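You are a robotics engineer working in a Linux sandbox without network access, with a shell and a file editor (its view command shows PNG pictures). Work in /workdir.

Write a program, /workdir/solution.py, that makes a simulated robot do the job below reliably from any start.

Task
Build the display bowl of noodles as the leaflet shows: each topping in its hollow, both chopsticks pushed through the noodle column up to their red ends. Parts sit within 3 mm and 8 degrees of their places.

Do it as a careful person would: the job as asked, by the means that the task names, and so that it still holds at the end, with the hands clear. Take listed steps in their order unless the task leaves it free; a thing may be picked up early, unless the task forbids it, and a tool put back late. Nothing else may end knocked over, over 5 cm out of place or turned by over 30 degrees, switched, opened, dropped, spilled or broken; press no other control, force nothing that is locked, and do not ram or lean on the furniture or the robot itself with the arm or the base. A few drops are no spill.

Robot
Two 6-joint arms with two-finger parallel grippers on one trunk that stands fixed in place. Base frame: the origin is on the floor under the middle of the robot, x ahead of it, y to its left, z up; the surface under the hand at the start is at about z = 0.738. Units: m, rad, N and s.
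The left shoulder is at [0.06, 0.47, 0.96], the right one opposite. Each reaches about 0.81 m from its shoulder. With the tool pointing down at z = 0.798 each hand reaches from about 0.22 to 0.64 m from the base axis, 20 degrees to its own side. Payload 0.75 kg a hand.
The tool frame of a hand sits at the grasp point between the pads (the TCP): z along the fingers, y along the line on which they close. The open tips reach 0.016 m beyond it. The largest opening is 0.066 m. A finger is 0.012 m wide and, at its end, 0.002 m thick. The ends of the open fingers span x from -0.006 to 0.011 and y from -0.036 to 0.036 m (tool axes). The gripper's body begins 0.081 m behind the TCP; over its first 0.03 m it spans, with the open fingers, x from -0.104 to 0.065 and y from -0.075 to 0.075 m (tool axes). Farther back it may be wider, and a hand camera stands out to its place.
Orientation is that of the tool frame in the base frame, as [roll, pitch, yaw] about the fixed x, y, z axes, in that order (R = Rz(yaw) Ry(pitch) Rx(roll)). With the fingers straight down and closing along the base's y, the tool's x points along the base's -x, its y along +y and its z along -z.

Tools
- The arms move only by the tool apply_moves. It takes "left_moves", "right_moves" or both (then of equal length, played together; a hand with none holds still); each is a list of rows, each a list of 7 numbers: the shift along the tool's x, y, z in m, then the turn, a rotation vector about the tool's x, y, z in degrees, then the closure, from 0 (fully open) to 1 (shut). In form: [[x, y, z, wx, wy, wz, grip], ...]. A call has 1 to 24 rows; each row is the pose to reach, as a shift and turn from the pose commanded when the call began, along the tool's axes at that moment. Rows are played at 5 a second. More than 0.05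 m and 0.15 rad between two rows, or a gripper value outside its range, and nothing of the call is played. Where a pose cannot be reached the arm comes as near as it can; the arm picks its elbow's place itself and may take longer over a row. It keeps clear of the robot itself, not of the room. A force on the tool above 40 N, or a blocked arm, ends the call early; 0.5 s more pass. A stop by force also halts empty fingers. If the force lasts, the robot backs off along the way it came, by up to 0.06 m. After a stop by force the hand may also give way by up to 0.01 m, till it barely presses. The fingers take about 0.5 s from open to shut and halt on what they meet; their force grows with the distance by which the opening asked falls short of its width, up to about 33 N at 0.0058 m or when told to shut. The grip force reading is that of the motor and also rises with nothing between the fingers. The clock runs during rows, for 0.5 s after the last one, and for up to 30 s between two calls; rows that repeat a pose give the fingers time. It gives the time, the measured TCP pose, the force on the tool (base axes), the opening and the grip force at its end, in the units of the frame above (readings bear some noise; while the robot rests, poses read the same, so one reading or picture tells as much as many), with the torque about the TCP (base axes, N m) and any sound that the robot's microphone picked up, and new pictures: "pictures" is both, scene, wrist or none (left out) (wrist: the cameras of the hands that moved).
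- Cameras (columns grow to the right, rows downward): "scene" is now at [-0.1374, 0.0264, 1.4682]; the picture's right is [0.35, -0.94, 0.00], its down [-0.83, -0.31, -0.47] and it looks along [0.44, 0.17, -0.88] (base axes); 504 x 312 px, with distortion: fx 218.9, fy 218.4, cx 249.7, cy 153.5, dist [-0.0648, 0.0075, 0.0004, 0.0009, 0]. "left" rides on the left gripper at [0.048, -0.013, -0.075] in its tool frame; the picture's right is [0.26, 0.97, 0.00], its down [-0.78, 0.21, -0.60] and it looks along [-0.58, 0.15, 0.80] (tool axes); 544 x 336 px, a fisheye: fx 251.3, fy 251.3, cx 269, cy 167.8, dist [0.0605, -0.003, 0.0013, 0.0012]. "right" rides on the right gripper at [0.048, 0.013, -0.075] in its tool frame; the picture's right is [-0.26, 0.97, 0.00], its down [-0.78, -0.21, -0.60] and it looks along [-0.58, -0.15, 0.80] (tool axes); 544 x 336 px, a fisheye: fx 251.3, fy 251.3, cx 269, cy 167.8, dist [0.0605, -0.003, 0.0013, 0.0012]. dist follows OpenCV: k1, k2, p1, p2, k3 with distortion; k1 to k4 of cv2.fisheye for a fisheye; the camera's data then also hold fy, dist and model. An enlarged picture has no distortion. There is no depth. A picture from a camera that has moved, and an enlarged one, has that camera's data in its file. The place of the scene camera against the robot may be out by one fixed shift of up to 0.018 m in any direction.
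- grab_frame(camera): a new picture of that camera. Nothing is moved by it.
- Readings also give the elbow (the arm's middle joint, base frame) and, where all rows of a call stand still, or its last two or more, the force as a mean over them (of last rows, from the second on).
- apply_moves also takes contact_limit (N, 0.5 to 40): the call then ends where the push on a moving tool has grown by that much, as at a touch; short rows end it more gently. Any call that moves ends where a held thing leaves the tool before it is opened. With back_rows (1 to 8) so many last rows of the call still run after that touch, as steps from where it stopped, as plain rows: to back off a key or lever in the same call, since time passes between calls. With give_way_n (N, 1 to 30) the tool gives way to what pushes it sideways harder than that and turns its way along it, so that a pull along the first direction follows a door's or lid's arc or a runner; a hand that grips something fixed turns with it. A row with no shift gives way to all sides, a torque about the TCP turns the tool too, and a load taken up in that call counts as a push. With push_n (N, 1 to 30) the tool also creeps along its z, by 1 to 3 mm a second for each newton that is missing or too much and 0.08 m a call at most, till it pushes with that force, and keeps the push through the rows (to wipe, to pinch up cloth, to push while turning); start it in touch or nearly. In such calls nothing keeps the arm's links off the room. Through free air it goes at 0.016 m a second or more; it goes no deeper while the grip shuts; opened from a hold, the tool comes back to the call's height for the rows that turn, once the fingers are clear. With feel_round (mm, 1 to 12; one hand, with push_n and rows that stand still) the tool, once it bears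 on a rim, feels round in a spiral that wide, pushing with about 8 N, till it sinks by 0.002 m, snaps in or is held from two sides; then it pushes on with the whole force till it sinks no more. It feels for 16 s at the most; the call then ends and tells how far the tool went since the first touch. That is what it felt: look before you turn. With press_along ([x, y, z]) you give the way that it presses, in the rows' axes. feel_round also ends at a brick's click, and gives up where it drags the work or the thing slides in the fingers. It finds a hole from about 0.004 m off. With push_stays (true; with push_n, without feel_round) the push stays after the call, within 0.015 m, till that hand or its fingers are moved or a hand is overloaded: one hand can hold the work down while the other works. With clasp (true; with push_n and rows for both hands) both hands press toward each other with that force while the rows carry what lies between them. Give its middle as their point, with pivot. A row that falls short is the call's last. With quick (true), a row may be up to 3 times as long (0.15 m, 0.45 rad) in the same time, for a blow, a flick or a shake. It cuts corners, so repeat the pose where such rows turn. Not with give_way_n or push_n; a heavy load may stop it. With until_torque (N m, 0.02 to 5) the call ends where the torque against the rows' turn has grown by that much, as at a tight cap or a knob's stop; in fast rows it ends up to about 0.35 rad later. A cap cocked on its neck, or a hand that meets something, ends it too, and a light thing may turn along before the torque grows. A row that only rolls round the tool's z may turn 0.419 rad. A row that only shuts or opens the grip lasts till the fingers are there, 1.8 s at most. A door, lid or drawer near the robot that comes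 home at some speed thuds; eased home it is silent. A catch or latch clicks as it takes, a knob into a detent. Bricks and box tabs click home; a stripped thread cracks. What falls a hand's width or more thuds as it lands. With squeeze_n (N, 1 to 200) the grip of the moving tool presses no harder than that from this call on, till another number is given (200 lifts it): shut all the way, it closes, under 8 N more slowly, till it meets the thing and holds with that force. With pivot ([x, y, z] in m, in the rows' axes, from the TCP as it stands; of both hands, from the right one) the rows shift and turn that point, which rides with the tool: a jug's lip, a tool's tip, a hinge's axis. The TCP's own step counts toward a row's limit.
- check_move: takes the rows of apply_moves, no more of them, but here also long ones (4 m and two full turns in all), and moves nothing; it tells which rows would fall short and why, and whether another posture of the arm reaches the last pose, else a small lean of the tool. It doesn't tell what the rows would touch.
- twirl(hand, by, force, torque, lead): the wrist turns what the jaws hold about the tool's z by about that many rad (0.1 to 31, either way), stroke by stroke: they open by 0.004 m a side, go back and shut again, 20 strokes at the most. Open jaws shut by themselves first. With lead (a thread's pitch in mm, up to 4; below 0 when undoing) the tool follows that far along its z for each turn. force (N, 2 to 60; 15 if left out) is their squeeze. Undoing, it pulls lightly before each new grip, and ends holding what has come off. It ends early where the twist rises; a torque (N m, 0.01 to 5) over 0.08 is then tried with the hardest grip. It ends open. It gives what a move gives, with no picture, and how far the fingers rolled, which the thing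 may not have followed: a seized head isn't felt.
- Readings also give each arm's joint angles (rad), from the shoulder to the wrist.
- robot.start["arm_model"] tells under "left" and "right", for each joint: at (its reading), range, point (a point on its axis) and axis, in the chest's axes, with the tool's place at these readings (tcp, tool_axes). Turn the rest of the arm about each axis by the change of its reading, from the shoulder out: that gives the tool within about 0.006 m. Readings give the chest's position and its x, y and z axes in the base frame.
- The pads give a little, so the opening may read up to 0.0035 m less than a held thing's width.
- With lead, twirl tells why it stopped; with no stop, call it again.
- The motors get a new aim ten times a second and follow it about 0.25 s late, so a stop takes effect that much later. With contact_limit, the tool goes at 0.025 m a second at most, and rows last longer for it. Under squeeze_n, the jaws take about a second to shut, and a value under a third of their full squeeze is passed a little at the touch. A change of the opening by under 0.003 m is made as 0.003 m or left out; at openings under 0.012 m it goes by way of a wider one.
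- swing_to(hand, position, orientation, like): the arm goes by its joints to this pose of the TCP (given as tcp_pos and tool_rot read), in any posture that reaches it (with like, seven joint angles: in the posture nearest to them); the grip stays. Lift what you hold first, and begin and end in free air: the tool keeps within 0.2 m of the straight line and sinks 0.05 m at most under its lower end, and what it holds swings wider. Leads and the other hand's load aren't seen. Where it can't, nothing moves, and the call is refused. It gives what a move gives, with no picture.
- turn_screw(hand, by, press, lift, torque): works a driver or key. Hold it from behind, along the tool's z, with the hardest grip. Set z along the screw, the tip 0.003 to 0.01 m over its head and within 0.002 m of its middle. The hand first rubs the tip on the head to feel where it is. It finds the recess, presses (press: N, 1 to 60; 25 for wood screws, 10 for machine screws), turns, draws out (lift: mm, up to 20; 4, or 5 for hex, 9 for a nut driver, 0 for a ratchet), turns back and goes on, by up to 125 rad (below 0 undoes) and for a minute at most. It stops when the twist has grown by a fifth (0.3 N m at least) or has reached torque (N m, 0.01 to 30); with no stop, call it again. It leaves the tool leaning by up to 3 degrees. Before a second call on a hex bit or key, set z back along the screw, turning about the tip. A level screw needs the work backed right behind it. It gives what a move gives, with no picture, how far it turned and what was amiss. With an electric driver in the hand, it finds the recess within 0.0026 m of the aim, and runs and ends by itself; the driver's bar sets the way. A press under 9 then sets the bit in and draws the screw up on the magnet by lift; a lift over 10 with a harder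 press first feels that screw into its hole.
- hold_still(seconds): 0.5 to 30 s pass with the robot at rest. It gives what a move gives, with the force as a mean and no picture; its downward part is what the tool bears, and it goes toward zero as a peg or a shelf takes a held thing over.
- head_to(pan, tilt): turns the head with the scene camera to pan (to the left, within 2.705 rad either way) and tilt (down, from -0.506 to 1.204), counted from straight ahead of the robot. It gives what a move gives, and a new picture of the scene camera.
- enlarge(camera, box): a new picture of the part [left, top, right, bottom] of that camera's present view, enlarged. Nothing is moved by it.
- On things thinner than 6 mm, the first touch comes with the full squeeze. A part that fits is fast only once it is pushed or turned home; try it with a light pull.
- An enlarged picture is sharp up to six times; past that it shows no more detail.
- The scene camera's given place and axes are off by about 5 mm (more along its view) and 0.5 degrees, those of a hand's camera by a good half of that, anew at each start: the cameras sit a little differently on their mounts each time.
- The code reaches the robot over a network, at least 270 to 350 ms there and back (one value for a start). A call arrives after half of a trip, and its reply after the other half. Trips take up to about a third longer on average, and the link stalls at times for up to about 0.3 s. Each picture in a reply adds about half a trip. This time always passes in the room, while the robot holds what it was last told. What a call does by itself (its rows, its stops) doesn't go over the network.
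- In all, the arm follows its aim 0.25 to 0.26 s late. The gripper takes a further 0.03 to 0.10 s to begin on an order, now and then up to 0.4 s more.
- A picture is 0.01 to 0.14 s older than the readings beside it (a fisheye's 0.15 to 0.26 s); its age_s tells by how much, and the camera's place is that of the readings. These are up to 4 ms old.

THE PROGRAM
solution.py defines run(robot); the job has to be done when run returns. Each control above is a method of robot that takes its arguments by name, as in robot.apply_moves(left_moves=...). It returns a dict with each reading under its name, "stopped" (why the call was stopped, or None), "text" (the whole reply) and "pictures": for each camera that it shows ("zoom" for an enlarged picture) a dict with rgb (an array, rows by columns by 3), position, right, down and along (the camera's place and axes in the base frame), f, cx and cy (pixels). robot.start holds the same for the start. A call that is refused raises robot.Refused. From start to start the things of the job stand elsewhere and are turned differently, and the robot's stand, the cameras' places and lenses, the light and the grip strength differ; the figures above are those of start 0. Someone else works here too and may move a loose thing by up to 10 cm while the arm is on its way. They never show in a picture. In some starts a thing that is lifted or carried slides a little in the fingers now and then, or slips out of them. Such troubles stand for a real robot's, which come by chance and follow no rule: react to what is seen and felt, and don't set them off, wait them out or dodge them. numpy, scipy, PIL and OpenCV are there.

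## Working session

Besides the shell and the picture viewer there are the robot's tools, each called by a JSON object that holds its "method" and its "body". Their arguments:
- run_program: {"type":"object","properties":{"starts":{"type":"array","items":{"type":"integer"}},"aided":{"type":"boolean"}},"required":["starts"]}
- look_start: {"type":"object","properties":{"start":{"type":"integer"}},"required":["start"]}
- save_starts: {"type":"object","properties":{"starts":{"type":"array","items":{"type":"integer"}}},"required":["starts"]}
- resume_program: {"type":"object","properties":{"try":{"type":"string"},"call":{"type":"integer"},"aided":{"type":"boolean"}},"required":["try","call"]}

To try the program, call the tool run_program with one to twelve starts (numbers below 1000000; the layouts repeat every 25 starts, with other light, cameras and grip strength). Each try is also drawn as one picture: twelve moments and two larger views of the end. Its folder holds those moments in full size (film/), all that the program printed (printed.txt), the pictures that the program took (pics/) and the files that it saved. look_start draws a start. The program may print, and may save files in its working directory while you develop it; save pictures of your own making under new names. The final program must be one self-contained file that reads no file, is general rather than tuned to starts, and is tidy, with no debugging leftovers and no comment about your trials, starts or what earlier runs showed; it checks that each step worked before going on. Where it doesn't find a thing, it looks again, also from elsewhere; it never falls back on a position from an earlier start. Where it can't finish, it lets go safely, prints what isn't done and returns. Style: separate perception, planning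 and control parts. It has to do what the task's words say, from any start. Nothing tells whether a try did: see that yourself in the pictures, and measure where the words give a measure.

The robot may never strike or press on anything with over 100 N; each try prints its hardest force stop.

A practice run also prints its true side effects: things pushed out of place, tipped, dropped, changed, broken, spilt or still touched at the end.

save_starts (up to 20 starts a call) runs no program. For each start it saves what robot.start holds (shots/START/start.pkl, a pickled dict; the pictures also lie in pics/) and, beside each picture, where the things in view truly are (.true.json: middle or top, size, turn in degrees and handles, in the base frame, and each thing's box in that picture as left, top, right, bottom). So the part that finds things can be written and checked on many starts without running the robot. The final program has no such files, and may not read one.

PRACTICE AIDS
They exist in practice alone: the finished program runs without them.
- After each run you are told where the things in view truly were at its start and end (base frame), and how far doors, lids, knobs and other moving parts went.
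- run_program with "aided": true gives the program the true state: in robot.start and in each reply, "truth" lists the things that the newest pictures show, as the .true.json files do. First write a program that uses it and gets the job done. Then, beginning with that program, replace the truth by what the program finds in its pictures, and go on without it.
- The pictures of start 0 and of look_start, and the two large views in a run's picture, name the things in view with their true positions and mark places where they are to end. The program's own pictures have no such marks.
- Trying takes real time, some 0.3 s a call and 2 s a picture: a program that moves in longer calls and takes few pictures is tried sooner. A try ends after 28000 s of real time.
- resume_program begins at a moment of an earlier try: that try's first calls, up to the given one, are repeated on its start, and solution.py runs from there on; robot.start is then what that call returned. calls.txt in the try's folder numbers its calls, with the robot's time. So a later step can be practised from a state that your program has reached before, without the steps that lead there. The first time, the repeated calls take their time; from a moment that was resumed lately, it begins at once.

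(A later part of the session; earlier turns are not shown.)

```bash
cd /workdir && cat src/00_head.py src/10_geometry.py src/15_shape.py src/20_kit.py
```

```text
"""Builds the display bowl of noodles with a two-armed robot.

The file has these parts: geometry, the kit and the robot as models, perception,
planning, control, and the job itself. All lengths are in metres and all poses are
4 x 4 matrices in the table frame: the base frame as the head camera sees it, levelled.
"""
import itertools
from contextlib import suppress
from dataclasses import dataclass, field, replace
from functools import cached_property, lru_cache

import cv2
import numpy as np
from scipy.optimize import least_squares
from scipy.spatial import ConvexHull
from scipy.spatial.transform import Rotation

MM = 0.001
DEG = np.pi / 180
UP = np.array([0.0, 0.0, 1.0])


class Trouble(Exception):
    """A step did not work out; the text says what was seen or felt."""


class Halt(Trouble):
    """The robot ended a move early."""
# ======================================================================================
# Geometry
# ======================================================================================

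def pose_of(position=(0, 0, 0), rotation=None):
    pose = np.eye(4)
    pose[:3, 3] = position
    if rotation is not None:
        pose[:3, :3] = rotation
    return pose


def turn(vector):
    """The rotation matrix of a rotation vector."""
    return cv2.Rodrigues(np.asarray(vector, float))[0]


def turn_vector(rotation):
    return Rotation.from_matrix(rotation[..., :3, :3]).as_rotvec()


def about(axis, angle):
    """Rotation matrices about the x (0), y (1) or z (2) axis, for any array of angles."""
    angle = np.asarray(angle, float)
    i, j = (axis + 1) % 3, (axis + 2) % 3
    rotation = np.zeros(angle.shape + (3, 3))
    rotation[..., axis, axis] = 1
    rotation[..., i, i] = rotation[..., j, j] = np.cos(angle)
    rotation[..., j, i] = np.sin(angle)
    rotation[..., i, j] = -np.sin(angle)
    return rotation


def flat_pose(x, y, z, yaw):
    return pose_of((x, y, z), about(2, yaw))


def yaw_of(pose):
    return np.arctan2(pose[1, 0], pose[0, 0])


def tilt_of(pose):
    return np.arccos(np.clip(pose[2, 2], -1, 1))


def wrap(angle, period=2 * np.pi):
    return (angle + period / 2) % period - period / 2


def inverse(pose):
    out = np.zeros_like(pose)
    out[..., :3, :3] = np.swapaxes(pose[..., :3, :3], -1, -2)
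    out[..., :3, 3] = -np.einsum('...ij,...j->...i', out[..., :3, :3], pose[..., :3, 3])
    out[..., 3, 3] = 1
    return out


def moved(pose, points):
    return np.asarray(points) @ pose[:3, :3].T + pose[:3, 3]


def shifted(pose, shift):
    out = pose.copy()
    out[..., :3, 3] += shift
    return out


def step_pose(step):
    """The pose of a step given as shift and rotation vector."""
    return pose_of(step[:3], turn(step[3:]))


def step_between(start, end):
    """The step from one pose to another, along the first one's axes."""
    change = inverse(start) @ end
    return np.r_[change[:3, 3], turn_vector(change)]


def blend(start, end, share):
    return start @ step_pose(step_between(start, end) * share)


def length(vectors):
    return np.linalg.norm(vectors, axis=-1)


def unit(vectors):
    return vectors / np.maximum(length(vectors), 1e-12)[..., None]


def heading(angle):
    return np.stack([np.cos(angle), np.sin(angle), np.zeros_like(angle)], -1)


class Hull:
    """A convex solid with its face planes and its edges."""

    def __init__(self, corners):
        hull = ConvexHull(corners)
        self.corners = np.asarray(corners, float)[hull.vertices]
        planes = hull.equations
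        same = np.abs(planes[:, None] - planes[None]).max(-1) < 1e-6
        face = same.argmax(1)
        self.planes = planes[np.unique(face)]
        self.edges = []
        for index, (triangle, others) in enumerate(zip(hull.simplices, hull.neighbors)):
            for corner, other in enumerate(others):
                if other > index and face[other] != face[index]:
                    a, b = hull.points[np.delete(triangle, corner)]
                    self.edges.append((a, b, planes[index, :3], planes[other, :3]))
        self.middle = self.corners.mean(0)
        self.radius = length(self.corners - self.middle).max()

    def distance(self, points):
        """Signed distance to the faces; a little short of the truth off the corners."""
        return (points @ self.planes[:, :3].T + self.planes[:, 3]).max(-1)

    def hides(self, eye, points, margin=0.0):
        """Whether the solid, grown by the margin, lies between the eye and the points."""
        start = self.planes[:, :3] @ eye + self.planes[:, 3] - margin
        slope = (points - eye) @ self.planes[:, :3].T
        with np.errstate(divide='ignore', invalid='ignore'):
            cross = -start / slope
        enter = np.where(slope < 0, cross, 0).max(-1)
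        leave = np.where(slope >= 0, cross, 1).min(-1)
        return np.maximum(enter, 0) < np.minimum(leave, 1)


def box_corners(low, high):
    return np.array(list(itertools.product(*zip(low, high))), float)


def box(low, high):
    """A box between two corners given in millimetres."""
    return Hull(box_corners(low, high) * MM)


def ring(radius, sides=16, phase=0.0):
    return radius * heading(np.arange(sides) * 2 * np.pi / sides + phase)[:, :2]


def rectangle(along, across):
    return np.array([[1, 1], [-1, 1], [-1, -1], [1, -1]]) * [along / 2, across / 2]


def outward(outline):
    """The outward normals of the sides of an anticlockwise outline."""
    side = np.roll(outline, -1, 0) - outline
    return unit(np.c_[side[:, 1], -side[:, 0]])


def grown(outline, by):
    """An outline with each side moved outward."""
    after = outward(outline)
    before = np.roll(after, 1, 0)
    return outline + by * (before + after) / (1 + (before * after).sum(1))[:, None]


def inside_by(outline, points):
    """How far points lie inside an anticlockwise convex outline."""
    normals = outward(outline)
    return ((outline * normals).sum(1) - np.asarray(points)[..., :2] @ normals.T).min(-1)


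def outline_around(points):
    """The anticlockwise convex outline of points as seen from above."""
    return points[ConvexHull(points[:, :2]).vertices, :2]


def at_height(outline, z):
    return np.c_[outline, np.full(len(outline), z)]


def loft(outline, levels):
    """A solid from an outline and (height, inset) pairs, all in millimetres."""
    return Hull(np.vstack([at_height(grown(outline, -inset), z) for z, inset in levels]) * MM)




def skin(hulls, gap):
    """Points that cover the faces of solids."""
    points = []
    for hull in hulls:
        low, high = hull.corners.min(0), hull.corners.max(0)
        grid = np.array(list(itertools.product(*map(np.linspace, low, high, ((high - low) / gap).astype(int) + 2))))
        depth = hull.distance(grid)
        points += [hull.corners, grid[(depth < 1e-6) & (depth > -0.7 * gap)]]
        points += [np.linspace(a, b, int(length(b - a) / gap) + 2)[1:-1] for a, b, _, _ in hull.edges]
    return np.vstack(points)
class Shape:
    """What a thing looks like: convex solids, and lines that are drawn on it.

    Each mark is a chain of points in millimetres with the normal of the face it lies on.
    Edges inside the outline show only on solids with flat-shaded faces.
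    """

    def __init__(self, solids, marks=(), flat=False):
        self.solids = solids
        edges = [(*edge, flat and edge[2] @ edge[3] < 0.8) for solid in solids for edge in solid.edges]
        for chain, normal in marks:
            edges += [(a * MM, b * MM, normal, normal, True) for a, b in zip(chain, chain[1:])]
        self.ends = np.array([edge[:2] for edge in edges])
        self.normals = np.array([edge[2:4] for edge in edges], float)
        self.sharp = np.array([edge[4] for edge in edges])
        self.corners = np.vstack([solid.corners for solid in solids] or [self.ends[:, 0]])
        self.middle = (self.corners.min(0) + self.corners.max(0)) / 2
        self.radius = length(self.corners - self.middle).max()

    @cached_property
    def filling(self):
        """Some points that are spread through the solids."""
        low, high = self.corners.min(0), self.corners.max(0)
        points = np.random.default_rng(0).uniform(low, high, (3000, 3))
        return points[np.min([solid.distance(points) for solid in self.solids], 0) < -1 * MM][:60]

    @cached_property
    def skin(self):
        return skin(self.solids, 12 * MM)

    def lines(self, eye):
        """The ends of the lines that face an eye."""
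        facing = np.einsum('efk,ek->ef', self.normals, eye - self.ends[:, 0]) > 0
        return self.ends[np.where(self.sharp, facing.any(1), facing[:, 0] != facing[:, 1])]


def loop(outline, z):
    """A closed mark on a level face."""
    return at_height(np.vstack([outline, outline[:1]]), z), UP


# ======================================================================================
# The kit as a model (sizes in millimetres; each part's origin is the middle of its foot)
# ======================================================================================

def sixteen_sides(radius):
    return ring(radius, 16, np.pi / 16)


def egg_outline(half_length, half_width):
    angle = np.arange(20) * np.pi / 10
    return np.c_[half_length * np.cos(angle), half_width * np.sin(angle) * (1 - 0.2 * np.cos(angle))]


def cut_square(side, cut):
    quarter = np.array([[side / 2, side / 2 - cut], [side / 2 - cut, side / 2]])
    return np.vstack([quarter @ about(2, k * np.pi / 2)[:2, :2].T for k in range(4)])


def bevelled(outline, height, bevel, inset):
    return loft(outline, [(0, 0), (height - bevel, 0), (height, inset)])


def spiral(radius, pitch, width, z, until):
    angle = np.arange(-50, until, 12) * DEG
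    middle = radius - pitch * angle / (2 * np.pi)
    return [(at_height((middle + side)[:, None] * heading(angle)[:, :2], z), UP) for side in (width / 2, -width / 2)]


def square_rod(sections):
    """A rod along x from (x, side) pairs."""
    return Hull(np.vstack([np.c_[np.full(4, x), rectangle(side, side)] for x, side in sections]) * MM)


@dataclass(eq=False)
class Kind:
    """A kind of part.

    turns: in how many equal turns about z it fills its place. looks: in how many it
    looks the same. grips: the directions across which it can be held. grip_at: where
    along x and z the fingertips take it. rest: its origin's height over the table.
    """
    name: str
    count: int
    outline: np.ndarray
    shape: Shape
    turns: int
    looks: int
    grips: tuple
    grip_at: tuple = (0.0, 8.5 * MM)
    rest: float = 0.0

    @property
    def height(self):
        return self.shape.corners[:, 2].max()

    @property
    def radius(self):
        return length(self.outline).max() * MM

    @property
    def stands_free(self):
        """Whether it is a part that can be put down anywhere on the table."""
        return bool(self.grips) and not self.rest

    @property
    def hover(self):
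        """How far above their grip the fingertips are clear of the part."""
        return max(40 * MM, self.height - self.grip_at[1] + 20 * MM)


def topping(name, count, outline, top, marks, turns, looks, grips, **more):
    return Kind(name, count, outline, Shape([bevelled(outline, *top)], marks), turns, looks, grips, **more)


ALL_FLATS = tuple(np.arange(8) * np.pi / 8)
SQUARE_FLATS = (0.0, np.pi / 2)
ACROSS = (np.pi / 2,)
HOLE_HEIGHTS = (101.0, 116.0)

FISH = topping('fish cake', 2, sixteen_sides(15), (15.6, 1.1, 1.1), spiral(8.89, 4.49, 2.25, 15.6, 480),
               16, 1, ALL_FLATS)
BAMBOO = topping('bamboo shoot', 2, rectangle(40, 15), (16.6, 2.0, 1.5), [], 2, 2, SQUARE_FLATS)
EGG = topping('egg half', 2, egg_outline(25, 18), (17.6, 1.0, 0.9),
              [loop(egg_outline(23.9, 16.75), 17.6)] + [loop(ring(r, 32) - [4.47, 0], 17.6) for r in (11.73, 7.65)],
              1, 1, SQUARE_FLATS, grip_at=(-3.9 * MM, 9.0 * MM))
PORK = topping('pork slice', 3, sixteen_sides(25), (15.6, 1.1, 1.1),
               [loop(ring(22.37, 48), 15.6)] + spiral(19.29, 9.7, 3.0, 15.6, 560), 16, 1, ALL_FLATS)
ONION = topping('spring onion', 1, cut_square(32, 3.6), (14.6, 2.4, 1.6), [], 4, 4, SQUARE_FLATS)
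BUTTER = topping('butter cube', 1, rectangle(16, 16), (15.6, 1.6, 1.5), [], 4, 4, SQUARE_FLATS,
                 grip_at=(0.0, 9.5 * MM))
CORN = Kind('sweetcorn', 1, sixteen_sides(21), Shape(
    [loft(sixteen_sides(21), [(0, 0), (14.55, 0)])],
    [loop(sixteen_sides(21), 14.55), loop(rectangle(17.66, 17.66), 14.55)]), 4, 4, ALL_FLATS)
MUSHROOM = Kind('mushroom', 1, sixteen_sides(18), Shape(
    [loft(sixteen_sides(18), [(0, 0), (13.5, 0), (17.1, 2.1), (20, 6)])],
    [loop(ring(1, 12) * np.tile([11.36, 2.77], 6)[:, None], 20)]), 16, 2, ALL_FLATS)
SEAWEED = Kind('seaweed sheet', 2, rectangle(42, 4), Shape(
    [bevelled(rectangle(42, 4), 68, 1.5, 0.85)], flat=True), 2, 2, ACROSS, (0.0, 34 * MM), 4 * MM)
COLUMN = Kind('noodle column', 1, rectangle(36, 24), Shape(
    [Hull(np.vstack([at_height(rectangle(36, across), z) for z, across in ((0, 24), (122.7, 24), (131, 12.4))]) * MM)],
    [(np.c_[np.full(5, 18 * end), loop(rectangle(6.5, 6.5) + [0, z], 0)[0][:, :2]], np.array([end, 0.0, 0.0]))
     for end in (1, -1) for z in HOLE_HEIGHTS], flat=True), 2, 2, SQUARE_FLATS, (0.0, 66 * MM))
CHOPSTICK = Kind('chopstick', 2, rectangle(200, 8) + [20, 0], Shape(
    [square_rod([(0, 8), (120, 8)]), square_rod([(0, 5.5), (-50, 5.5), (-80, 3)])], flat=True),
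    1, 1, ACROSS, (40 * MM, -1.5 * MM), 22 * MM)


def leaflet_shape():
    """A board that leans back, with a bowl printed in each of its panels."""
    lean = about(1, 32 * DEG)
    bowls = [(103, 47, 50, 38), (-100, 43, 35, 35), (52, 126, 36, 28), (-50, 128, 38, 30), (-145, 129, 39, 31)]
    bowls += [(y, 219, 40, 31) for y in (156, 54, -49, -153)]
    chains = [ring(1, 24) * [wide, high] + [y, z] for y, z, wide, high in bowls] + [rectangle(425, 303) + [0, 151]]
    marks = [(np.roll(loop(chain, 0)[0], 1, 1) @ lean.T, -lean[:, 0]) for chain in chains]
    board = box_corners((1, -212, 0), (5, 212, 303)) @ lean.T
    return Shape([Hull(np.vstack([board, board * [1, 1, 0]]) * MM)], marks)


def fixture(name, along, across, shape, looks):
    return Kind(name, 1, rectangle(along, across), shape, looks, looks, ())


RACK = fixture('seaweed rack', 150, 40, Shape([box((-75, -20, 0), (75, 20, 16.5))], flat=True), 2)
REST = fixture('chopstick rest', 145, 90, Shape(
    [box((-72, -45, 0), (73, 45, 4)), box((-47, -45, 4), (-37, 45, 18)), box((63, -45, 4), (73, 45, 18))], flat=True), 1)
LEAFLET = fixture('leaflet', 10, 425, leaflet_shape(), 1)

TOPPINGS = (FISH, BAMBOO, EGG, PORK, CORN, ONION, MUSHROOM, BUTTER)
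KINDS = TOPPINGS + (SEAWEED, COLUMN, CHOPSTICK)

HOLDERS = {RACK: (SEAWEED, [flat_pose(x * MM, 0, SEAWEED.rest, 0) for x in (-40, 40)]),
           REST: (CHOPSTICK, [flat_pose(-57 * MM, y * MM, CHOPSTICK.rest, 0) for y in (-25, 25)])}

BOWL_RADIUS = 135 * MM
NOODLE_RADIUS = 119 * MM
RIM_HEIGHT = 13.7 * MM
SURFACE_HEIGHT = 71.3 * MM


@dataclass(eq=False)
class Seat:
    """A place for a part in the bowl, or in the part that is its host.

    The mouth is the part's pose as it enters, and the way is where it comes from.
    The bowl's origin is the middle of the noodles' surface.
    """
    kind: Kind
    mouth: np.ndarray
    depth: float
    play: float
    host: object = None
    way: np.ndarray = field(default_factory=UP.copy)

    @property
    def home(self):
        return self.mouth @ pose_of(-self.depth * self.way)

    @property
    def rocking(self):
        """How far the part can lean in its place."""
        return 0.6 * DEG if self.kind in TOPPINGS else 2.4 * self.play * MM / self.depth

    @property
    def lead(self):
        """The point of the part that enters first."""
        return self.way * (self.kind.shape.corners @ self.way).min()

    @property
    def outline(self):
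        return moved(self.mouth, at_height(grown(self.kind.outline, self.play), 0) * MM)[:, :2] / MM


def hollow(kind, x, y, yaw, depth=5.0, play=0.5):
    return Seat(kind, flat_pose(x * MM, y * MM, 0, yaw * DEG), depth * MM, play)


HOLLOWS = [
    hollow(FISH, -26.15, -28.27, 6.2, play=0.6), hollow(FISH, 20.0, -30.3, 6.2, play=0.6),
    hollow(BAMBOO, -22.1, 58.2, 90), hollow(BAMBOO, 8.0, 58.2, 90),
    hollow(EGG, 49.45, -70.97, 124.9), hollow(EGG, 80.55, -31.15, 159.1),
    hollow(PORK, -87.15, 5.96, 176.0, play=0.93), hollow(PORK, -67.0, -56.22, -140.0, play=0.93),
    hollow(PORK, -9.35, -86.94, -96.1, play=0.93),
    hollow(CORN, 85.55, 25.91, 16.85, play=0.84), hollow(ONION, 52.3, 62.3, 50),
    hollow(MUSHROOM, -65.4, 61.02, 5.3, play=0.7),
    hollow(SEAWEED, 27.6, 96.6, -16.1, depth=14), hollow(SEAWEED, -27.6, 96.6, 16.1, depth=14),
    hollow(COLUMN, -0.05, 7.9, 0, depth=18)]
CORN_HOLLOW, SOCKET = (next(each for each in HOLLOWS if each.kind is kind) for kind in (CORN, COLUMN))
SEATS = HOLLOWS + [Seat(BUTTER, pose_of(UP * CORN.height), 5 * MM, 0.8, CORN_HOLLOW)] + [
    Seat(CHOPSTICK, pose_of(np.array([98, 0, z]) * MM), 80 * MM, 0.5, SOCKET, np.array([1.0, 0, 0])) for z in HOLE_HEIGHTS]
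BOWL = Shape([], [loop(each.outline, 0) for each in HOLLOWS])
RIM = Shape([], [loop(ring(radius, 48), z) for radius, z in ((135, 13.7), (120, 0))])
BOWL_PROFILE = np.array([(66, 0), (98, 20), (120, 46), (131, 71.3)])


def bowl_solids():
    """The bowl up to the noodles' surface, and its rim in pieces."""
    foot, top = -SURFACE_HEIGHT / MM, RIM_HEIGHT / MM
    solids = [Hull(np.vstack([at_height(ring(radius, 32), foot + z) for radius, z in BOWL_PROFILE]) * MM)]
    wall = [ring(radius, 24) for radius in (121, 132, 128, 136)]
    for k in range(24):
        solids.append(Hull(np.vstack([at_height(each[[k - 1, k]], z) for each, z in zip(wall, (0, 0, top, top))]) * MM))
    return solids


BOWL_SOLIDS = bowl_solids()

STEPS = ((FISH, BAMBOO), (EGG, PORK), (CORN, ONION, MUSHROOM), (BUTTER,), (SEAWEED,), (COLUMN,), (CHOPSTICK,))
```

```bash
cd /workdir && cat src/28_scene.py src/30_view.py src/32_edges.py src/34_bowl.py
```

```text
# ======================================================================================
# The scene as a model
# ======================================================================================

@dataclass(eq=False)
class Thing:
    kind: Kind
    pose: np.ndarray

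    @property
    def solids(self):
        return [(solid, self.pose) for solid in self.kind.shape.solids]

    @property
    def middle(self):
        return moved(self.pose, self.kind.shape.middle)

    @property
    def corners(self):
        return moved(self.pose, self.kind.shape.corners)

    def distance(self, spots):
        """How far spots lie from the thing, as seen from above."""
        outline, spots = outline_around(self.corners), np.asarray(spots)[..., :2]
        sides, offsets = np.roll(outline, -1, 0) - outline, spots[..., None, :] - outline
        shares = np.clip((offsets * sides).sum(-1) / ((sides ** 2).sum(-1) + 1e-12), 0, 1)
        return length(offsets - shares[..., None] * sides).min(-1) * (inside_by(outline, spots) < 0)


@dataclass
class Scene:
    """What is known of the table: its height, outline and colour, and what stands on it."""
    table: float
    bowl: np.ndarray
    top: np.ndarray = None
    tone: np.ndarray = None
    unseen: np.ndarray = None
    loose: list = field(default_factory=list)
    seated: dict = field(default_factory=dict)
    bowl_way: list = field(default_factory=list)

    def in_bowl(self):
        return [Thing(seat.kind, self.bowl @ pose) for seat, pose in self.seated.items()]

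    def host_of(self, seat):
        return self.bowl if seat.host is None else self.bowl @ self.seated[seat.host]

    def solids(self, without=(), bowl=True):
        things = [thing for thing in self.loose if thing not in without] + self.in_bowl() * bowl
        return [(solid, self.bowl) for solid in BOWL_SOLIDS * bowl] + [each for thing in things for each in thing.solids]

    def cover(self, view, more=()):
        """A test of which points of the bowl's surface a view does not show."""
        solids = self.solids(bowl=False) + [each for thing in self.in_bowl() + list(more) for each in thing.solids]
        hidden = in_the_way(solids, view.eye, self.bowl[:3, 3], BOWL_RADIUS)
        return lambda _, points: hidden(view, points) | view.blocked(points)

    def missing(self, kind):
        """How many things of a kind are neither in the bowl nor known to be on the table."""
        return kind.count - sum(each.kind is kind for each in itertools.chain(self.loose, self.seated))


def in_the_way(solids, eye, middle, radius):
    """A test of which points near a middle are hidden from an eye by solids."""
    way, far = unit(middle - eye), length(middle - eye)
    near = []
    for solid, pose in solids:
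        offset = moved(pose, solid.middle) - eye
        if length(np.cross(offset, way)) < solid.radius + radius and offset @ way < far + solid.radius + radius:
            near.append((solid, inverse(pose)))

    def hidden(view, points):
        mask = np.zeros(points.shape[:-1], bool)
        for solid, back in near:
            mask |= solid.hides(moved(back, view.eye), moved(back, points), 0.5 * MM)
        return mask

    return hidden


# ======================================================================================
# Perception: pictures
# ======================================================================================

class View:
    """A picture with its lens, the camera's pose, and the solids that block its sight."""

    def __init__(self, picture, pose=None, blockers=()):
        self.rgb = picture['rgb']
        self.focal = np.array([picture['f'], picture.get('fy', picture['f'])])
        self.centre = np.array([picture['cx'], picture['cy']])
        self.lens = picture.get('model')
        self.dist = picture.get('dist')
        self.size = np.array(self.rgb.shape[1::-1])
        self.pose = told_pose(picture) if pose is None else pose
        self.blockers = list(blockers)
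        self._smooth, self._edges = {}, {}

    def pixels(self, points):
        """Where points given in the camera's frame show."""
        x, y, z = np.moveaxis(points, -1, 0)
        k = self.dist
        if self.lens == 'fisheye':
            off = np.hypot(x, y) + 1e-12
            angle = np.arctan2(off, z)
            gain = angle * np.polyval([k[3], k[2], k[1], k[0], 1], angle ** 2) / off
            return np.stack([x * gain, y * gain], -1) * self.focal + self.centre
        x, y = x / np.maximum(z, 1e-4), y / np.maximum(z, 1e-4)
        if self.lens == 'radial':
            square = np.minimum(x * x + y * y, 4.0)
            gain = np.polyval([k[4], k[1], k[0], 1], square)
            x, y = (x * gain + 2 * k[2] * x * y + k[3] * (square + 2 * x * x),
                    y * gain + 2 * k[3] * x * y + k[2] * (square + 2 * y * y))
        return np.stack([x, y], -1) * self.focal + self.centre

    def project(self, points):
        return self.pixels(moved(inverse(self.pose), points))

    def rays(self, pixels):
        """Unit rays through pixels, in the camera's frame."""
        flat = (np.asarray(pixels, float) - self.centre) / self.focal
        if self.lens == 'fisheye':
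            k = self.dist
            angle = off = length(flat) + 1e-12
            for _ in range(8):
                angle = off / np.polyval([k[3], k[2], k[1], k[0], 1], angle ** 2)
            return np.concatenate([flat * (np.sin(angle) / off)[..., None], np.cos(angle)[..., None]], -1)
        ray = np.concatenate([flat, np.ones(flat.shape[:-1] + (1,))], -1)
        for _ in range(8 if self.lens == 'radial' else 0):
            ray[..., :2] += (pixels - self.pixels(ray)) / self.focal
        return unit(ray)

    def on_level(self, pixels, z):
        """Where the rays through pixels meet a level plane."""
        ray = self.rays(pixels) @ self.pose[:3, :3].T
        return self.eye + ray * ((z - self.eye[2]) / np.minimum(ray[..., 2], -1e-3))[..., None]

    @property
    def eye(self):
        return self.pose[:3, 3]

    def pixel_size(self, point):
        return length(point - self.eye) / self.focal[0]

    def framed(self, pixels, border=2):
        return ((pixels > border) & (pixels < self.size - 1 - border)).all(-1)

    def blocked(self, points, margin=1.0 * MM):
        """Whether points are hidden by the solids that ride with the camera."""
        local = moved(inverse(self.pose), points)
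        hidden = np.zeros(local.shape[:-1], bool)
        for hull in self.blockers:
            hidden |= hull.hides(np.zeros(3), local, margin)
        return hidden

    def smooth(self, sigma):
        if sigma not in self._smooth:
            image = self.rgb.astype(np.float32)
            self._smooth[sigma] = cv2.GaussianBlur(image, (0, 0), sigma) if sigma else image
        return self._smooth[sigma]

    def edge_field(self, sigma):
        """For each pixel, the doubled angle across an edge as a vector that is long where it is clear."""
        if sigma not in self._edges:
            light = np.log(np.maximum(self.smooth(round(0.7 * sigma, 1)), 0) + 20)
            x, y = (cv2.Sobel(light, -1, *way) * sigma / 4 for way in ((1, 0), (0, 1)))
            terms = [each @ np.ones(3, np.float32) for each in (x * x - y * y, 2 * x * y, x * x + y * y)]
            terms = cv2.GaussianBlur(np.dstack(terms), (0, 0), 0.6 * sigma)
            self._edges[sigma] = terms[..., :2] / (terms[..., 2:] + 0.06 ** 2)
        return self._edges[sigma]

    def colours(self, pixels, sigma=0, rough=False):
        """The colours at a two-dimensional array of pixels."""
        pixels = pixels.astype(np.float32)
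        return cv2.remap(self.smooth(sigma), pixels[..., 0], pixels[..., 1],
                         cv2.INTER_LINEAR if rough else cv2.INTER_CUBIC, borderMode=cv2.BORDER_REPLICATE)


def told_pose(picture):
    """The camera's pose as the robot tells it."""
    axes = np.c_[picture['right'], picture['down'], picture['along']]
    return pose_of(picture['position'], Rotation.from_matrix(axes).as_matrix())


def mosaic(whole, tiles):
    """Joins enlarged parts of a view into one view, in the colours of the whole."""
    views = [View(tile, whole.pose) for tile in tiles]
    focal = np.mean([view.focal[0] for view in views])
    corners = np.vstack([(np.array([[0, 0], view.size - 1]) - view.centre) / view.focal for view in views]) * focal
    centre, size = -corners.min(0), np.ptp(corners, axis=0).astype(int)
    grid = np.stack(np.meshgrid(np.arange(size[0]), np.arange(size[1])), -1)
    total, weight = np.zeros((size[1], size[0], 3), np.float32), np.zeros((size[1], size[0]), np.float32)
    for view in views:
        sparse = np.stack(np.meshgrid(*(np.arange(12, n - 12, 8) for n in view.size)), -1)
        wanted = whole.colours(whole.pixels(view.rays(sparse)), 1.0).reshape(-1, 3)
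        shown = view.colours(sparse, round(1.2 * view.focal[0] / whole.focal[0], 1)).reshape(-1, 3)
        gain = np.median((wanted + 1) / (shown + 1), 0)
        pixels = (grid - centre) / focal * view.focal + view.centre
        share = np.clip(np.minimum(pixels, view.size - 1 - pixels).min(-1), 0, 12) ** 2
        total += view.colours(pixels) * (gain * share[..., None])
        weight += share
    rgb = total / np.maximum(weight, 1e-3)[..., None]
    return View({'rgb': rgb, 'f': focal, 'cx': centre[0], 'cy': centre[1]}, whole.pose)


# ======================================================================================
# Perception: fitting a known shape to the edges in pictures
# ======================================================================================

@dataclass
class Fit:
    """A pose, how well the picture bears it out, and its covariance."""
    pose: np.ndarray
    support: float
    spread: np.ndarray = None


def shown_points(view, shape, pose, count=220, hidden=None):
    """Points on the lines of a shape that a view shows, with the lines' directions."""
    eye = moved(inverse(pose), view.eye)
    lines = shape.lines(eye)
    sizes = length(lines[:, 1] - lines[:, 0])
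    ends = np.cumsum(sizes)
    for crowd in (3, 30):
        run = (np.arange(count * crowd) + 0.5) * ends[-1] / (count * crowd)
        line = np.searchsorted(ends, run)
        along = unit(lines[line, 1] - lines[line, 0])
        points = lines[line, 1] - along * (ends[line] - run)[:, None]
        placed = moved(pose, points)
        keep = view.framed(view.project(placed), 4) & ~view.blocked(placed)
        for solid in shape.solids:
            keep &= ~solid.hides(eye, points, -0.3 * MM)
        if hidden is not None:
            keep &= ~hidden(view, placed)
        if keep.sum() >= count:
            break
    chosen = np.flatnonzero(keep)[::max(1, keep.sum() // count)]
    return points[chosen], along[chosen]


def across_lines(view, pose, points, along):
    """The pixels of points on lines, and the directions across those lines."""
    pixels = view.project(moved(pose, points))
    way = unit(view.project(moved(pose, points + 0.1 * MM * along)) - pixels)
    return pixels, np.c_[-way[:, 1], way[:, 0]]


def edge_peaks(view, pixels, across, reach):
    """The offsets and the strengths, from 0 to 1, of the edges across each pixel."""
    stride = max(1.0, reach / 12)
    steps = np.arange(-np.ceil(reach / stride) - 2, np.ceil(reach / stride) + 3) * stride
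    sideways = np.c_[across[:, 1], -across[:, 0]]
    line = pixels[:, None] + across[:, None] * steps[:, None]
    sigma = round(0.8 * stride, 1)
    colours = np.mean([view.colours(line + sideways[:, None] * s * stride, sigma) for s in (-3, -1.5, 0, 1.5, 3)], 0)
    slope = length(colours[:, 2:] - colours[:, :-2])
    before, middle, after = slope[:, :-2], slope[:, 1:-1], slope[:, 2:]
    peak = (middle > before) & (middle >= after)
    offsets = steps[2:-2] + stride * peak * 0.5 * (after - before) / np.maximum(2 * middle - before - after, 1e-6)
    faint = 4.0 + 2.5 * np.percentile(slope, 30)
    rival = 0.35 * middle.max(1, keepdims=True)
    return offsets, peak * middle ** 2 / (middle ** 2 + faint ** 2 + rival ** 2)


def fit_edges(views, shape, pose, leeway, reach=1.5 * MM, hidden=None, pivot=np.eye(4)):
    """Moves a shape onto the edges near it.

    The leeway is how far it may move, along and about the axes of a pivot in its own frame.
    """
    def stepped(step):
        return pivot @ step_pose(step) @ inverse(pivot)

    prior, nudges = pose, [stepped(step) for step in np.eye(6) * 1e-5]
    stiffness = np.diag(1 / np.square(leeway))
    for stage in (1.0, 0.5, 0.25, 0.0):
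        sights = []
        for view in views:
            points, along = shown_points(view, shape, pose, hidden=hidden)
            if len(points) < 12:
                continue
            size = view.pixel_size(moved(pose, points.mean(0)))
            width = max(stage * reach / size, 4.0)
            pixels, across = across_lines(view, pose, points, along)
            sights.append((view, points, pixels, across, width, *edge_peaks(view, pixels, across, width)))
        if not sights:
            return Fit(pose, 0.0, np.diag(np.square(leeway)))
        for narrow in (0.6, 0.45, 0.35, 0.3, 0.25):
            normal, pull = stiffness.copy(), -stiffness @ step_between(prior @ pivot, pose @ pivot)
            for view, points, pixels, across, width, offsets, strengths in sights:
                now, *nudged = (((view.project(moved(p, points)) - pixels) * across).sum(1)
                                for p in [pose] + [pose @ nudge for nudge in nudges])
                slopes = (np.array(nudged) - now).T / 1e-5
                miss = offsets - now[:, None]
                likely = strengths * np.exp(-0.5 * (miss / (narrow * width)) ** 2)
                share = likely / (likely.sum(1, keepdims=True) + 0.25)
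                trust = 0.1 / (narrow * width) ** 2
                normal += trust * (slopes.T * share.sum(1)) @ slopes
                pull += trust * slopes.T @ (share * miss).sum(1)
            pose = pose @ stepped(np.linalg.solve(normal, pull))
    support = np.mean([agreement(view, shape, pose, hidden) for view, *_ in sights])
    return Fit(pose, support, np.linalg.inv(normal))


def edge_scores(view, shape, pose, shifts, blur, hidden=None):
    """How well, up to 1, a shape's lines run along the edges of a view at each of many shifts.

    Lines that run in a rare direction count for more.
    """
    points, along = shown_points(view, shape, pose, 110 if shape.radius < 50 * MM else 220, hidden)
    if len(points) < 12:
        return np.zeros(len(shifts))
    _, (x, y) = np.moveaxis(across_lines(view, pose, points, along), -1, 1)
    sigma = 1.4 ** max(0, round(np.log(blur / view.pixel_size(pose[:3, 3])) / np.log(1.4)))
    pixels = view.project(moved(pose, points) + shifts[:, None]).astype(np.float32)
    edges = cv2.remap(view.edge_field(sigma), pixels, None, cv2.INTER_LINEAR)
    weight = ((np.outer(x, x) + np.outer(y, y)) ** 16).sum(1) ** -0.6
    return (edges[..., 0] @ (weight * (x * x - y * y)) + edges[..., 1] @ (weight * 2 * x * y)) / weight.sum()


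def agreement(view, shape, pose, hidden=None):
    return float(edge_scores(view, shape, pose, np.zeros((1, 3)), 0.25 * MM, hidden)[0])


def shift_grid(reach, step, axes):
    """Shifts within a reach in the plane of two axes."""
    run = np.arange(-round(reach / step), round(reach / step) + 1) * step
    grid = np.array(list(itertools.product(run, run)))
    return grid[length(grid) <= reach * 1.01] @ np.asarray(axes)


def search_edges(view, shape, poses, shifts, blur, leeway, hidden=None, keep=3, pivot=np.eye(4)):
    """Tries poses at many shifts, fits the most promising ones and gives the best fit."""
    scores = np.array([edge_scores(view, shape, pose, shifts, blur, hidden) for pose in poses])
    fits = []
    for index in np.argsort(-scores.max(1))[:keep]:
        start = shifted(poses[index], shifts[scores[index].argmax()])
        fits.append(fit_edges([view], shape, start, leeway, 3 * blur, hidden, pivot))
    return max(fits, key=lambda fit: fit.support)
# ======================================================================================
# Perception: the bowl
# ======================================================================================

def flat_grid(half, step):
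    """Points of a square grid in the plane z = 0; rows run along y and columns along x."""
    run = np.arange(-round(half / step), round(half / step) + 1) * step
    return np.stack([*np.meshgrid(run, run), np.zeros((len(run), len(run)))], -1)


def flat_picture(view, pose, half, step):
    """A view laid flat on the plane z = 0 of a pose, and where it shows that plane."""
    pixels = view.project(moved(pose, flat_grid(half, step)))
    blur = 0.45 * step / view.pixel_size(pose[:3, 3])
    return view.colours(pixels, round(blur, 1) if blur > 0.6 else 0), view.framed(pixels)


def hollows_picture(half, step):
    """Where the bowl has hollows, on the grid of flat_picture."""
    picture = np.zeros(flat_grid(half, step).shape[:2], np.uint8)
    for each in HOLLOWS:
        corners = (each.outline * MM / step + round(half / step)) * 16
        cv2.fillConvexPoly(picture, np.round(corners).astype(np.int32), 255, cv2.LINE_AA, 4)
    return picture / np.float32(255)


def match_turned(picture, pattern, step, yaws):
    """The best score, and the pose in a flat picture, of a pattern tried at many yaws."""
    middle = (len(pattern) - 1) / 2
    found = []
    for yaw in yaws:
        turned = cv2.warpAffine(pattern, cv2.getRotationMatrix2D((middle, middle), -yaw / DEG, 1), pattern.shape)
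        _, score, _, corner = cv2.minMaxLoc(cv2.matchTemplate(picture, turned, cv2.TM_CCORR_NORMED))
        found.append((score, flat_pose(*(np.array(corner) + middle - (len(picture) - 1) / 2) * step, 0, yaw)))
    return max(found, key=lambda pair: pair[0])


def fine_detail(image, valid, low, high):
    """An image without its grain and its shading, with even contrast; zero where not valid."""
    weight = valid.astype(np.float32)

    def mean(values, sigma):
        return cv2.GaussianBlur(values * weight, (0, 0), sigma) / (cv2.GaussianBlur(weight, (0, 0), sigma) + 1e-4)

    detail = mean(image, low) - mean(image, high)
    return weight * detail / np.sqrt(mean(detail ** 2, 2 * high) + 9.0)


def spot_empty_bowl(view, height):
    """The rough pose of the bowl, by the dark hollows in its surface."""
    step, middle = 3 * MM, flat_pose(0.47, 0, height, 0)
    picture, valid = flat_picture(view, middle, 0.5, step)
    inside = length(flat_grid(BOWL_RADIUS, step)) < BOWL_RADIUS - 3 * MM
    pattern = fine_detail(-100 * hollows_picture(BOWL_RADIUS, step), inside, 1.0, 8)
    detail = fine_detail(picture[..., 0], valid, 1.0, 8) + np.float32(0.05)
    score, pose = match_turned(detail, pattern, step, np.arange(0, 360, 4) * DEG)
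    return Fit(middle @ pose, score)


def fit_empty_bowl(views, rough):
    """The exact pose of the bowl, by the edges of its hollows."""
    leeway = np.r_[np.full(3, 20 * MM), 1 * DEG, 1 * DEG, 5 * DEG]
    fit = fit_edges(views, BOWL, rough, leeway, 7 * MM)
    return fit_edges(views, BOWL, fit.pose, leeway, 2 * MM)


class Noodles:
    """The pattern on the bowl's surface as a map, by which any camera can place the bowl."""
    HALF = 128 * MM
    STAGES = ((1.0 * MM, 20), (0.4 * MM, 14))

    def __init__(self, views, bowl):
        self.maps = []
        for step, _ in self.STAGES:
            layers = [self.flatten(view, bowl, step) for view in views]
            count = np.maximum(sum(valid for _, valid in layers), 1)
            self.maps.append((sum(detail for detail, _ in layers) / count).astype(np.float32))

    def flatten(self, view, bowl, step, covered=None, beyond=0.0):
        half = self.HALF + beyond
        picture, valid = flat_picture(view, bowl, half, step)
        if not beyond:
            valid &= length(flat_grid(half, step)) < NOODLE_RADIUS
        if step < 0.5 * MM:
            valid &= cv2.dilate(hollows_picture(half, step), np.ones((3, 3))) < 0.01
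        if covered is not None:
            hidden = covered(view, moved(bowl, flat_grid(half, 2 * MM))).astype(np.float32)
            valid &= cv2.resize(hidden, valid.shape) < 0.01
        green = picture[..., 1]
        return fine_detail(green, valid, max(0.8, 0.5 * MM / step), 2.5 * MM / step + 1).astype(np.float32), valid

    def matches(self, view, bowl, stage, reach, covered):
        """Spots on the map, and the pixels at which the view shows them."""
        step, size = self.STAGES[stage]
        known, span = self.maps[stage], int(np.ceil(reach / step)) + 1
        seen, valid = self.flatten(view, bowl, step, covered, span * step if stage == 0 else 0.0)
        if stage:
            seen, valid = np.pad(seen, span), np.pad(valid, span)
        spots, shifts = [], []
        for row, column in itertools.product(range(size, len(known) - size, size), repeat=2):
            patch = known[row - size:row + size + 1, column - size:column + size + 1]
            window = np.s_[row - size:row + size + 2 * span + 1, column - size:column + size + 2 * span + 1]
            if (patch != 0).mean() < 0.6 or valid[window].mean() < (0.5 if stage else 0.2):
                continue
            scores = cv2.matchTemplate(seen[window] + np.float32(0.01), patch, cv2.TM_CCORR_NORMED)
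            _, best, _, (x, y) = cv2.minMaxLoc(scores)
            if best < (0.65 if stage else 0.5) or not 0 < min(x, y) <= max(x, y) < 2 * span:
                continue
            slope_y, slope_x = np.gradient(scores[y - 1:y + 2, x - 1:x + 2])
            cross = (slope_x[2, 1] - slope_x[0, 1]) / 2
            bend = np.array([[scores[y, x - 1] + scores[y, x + 1] - 2 * best, cross],
                             [cross, scores[y - 1, x] + scores[y + 1, x] - 2 * best]])
            fraction = -np.linalg.solve(bend - 1e-6 * np.eye(2), [slope_x[1, 1], slope_y[1, 1]])
            if np.abs(fraction).max() < 1:
                spots.append((np.array([column, row]) - (len(known) - 1) / 2) * step)
                shifts.append((np.array([x, y]) - span + fraction) * step)
        return np.reshape(spots, (-1, 2)), np.reshape(shifts, (-1, 2))

    def locate(self, view, bowl, leeway, reach=3 * MM, covered=None):
        """The bowl's pose from a guess; the support is the number of spots that agree."""
        prior, agreed, spread = bowl, 0, None
        rounds = [(0, reach, 3 * MM), (0, 6 * MM, 1.2 * MM)] * (reach > 4 * MM)
        for stage, span, slack in rounds + [(1, 3.5 * MM, 0.8 * MM), (1, 1.2 * MM, 0.35 * MM)]:
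            spots, shifts = self.matches(view, bowl, stage, span, covered)
            if len(spots) < 5:
                return Fit(prior, 0)
            _, good = cv2.estimateAffinePartial2D(spots / MM, (spots + shifts) / MM, ransacReprojThreshold=slack / MM)
            good = good.ravel() > 0
            if good.sum() < 5:
                return Fit(prior, 0)
            spots, shown, guess = at_height(spots, 0), moved(bowl, at_height(spots + shifts, 0)), bowl
            if stage:
                good[:] = True

            def misses(step):
                pose = guess @ step_pose(step)
                apart = np.cross(unit(moved(pose, spots[good]) - view.eye), shown[good] - view.eye)
                return np.r_[apart.ravel() / (0.4 * slack), step_between(prior, pose) / leeway]

            result = least_squares(misses, np.zeros(6), loss='cauchy', x_scale=[MM] * 3 + [DEG] * 3, max_nfev=20)
            bowl = guess @ step_pose(result.x)
            agreed = int((length(result.fun[:-6].reshape(-1, 3)) < 2).sum())
            spread = np.linalg.inv(result.jac.T @ result.jac + 1e-9 * np.eye(6))
        return Fit(bowl, agreed, spread)

    def spot(self, view, near, reach):
        """The rough pose of the bowl, turned any way, within a reach of where it was."""
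        step = self.STAGES[0][0]
        seen, _ = self.flatten(view, near, step, beyond=reach)
        score, pose = match_turned(seen + np.float32(0.05), self.maps[0], step, np.arange(0, 360, 2) * DEG)
        return Fit(near @ pose, score)
```

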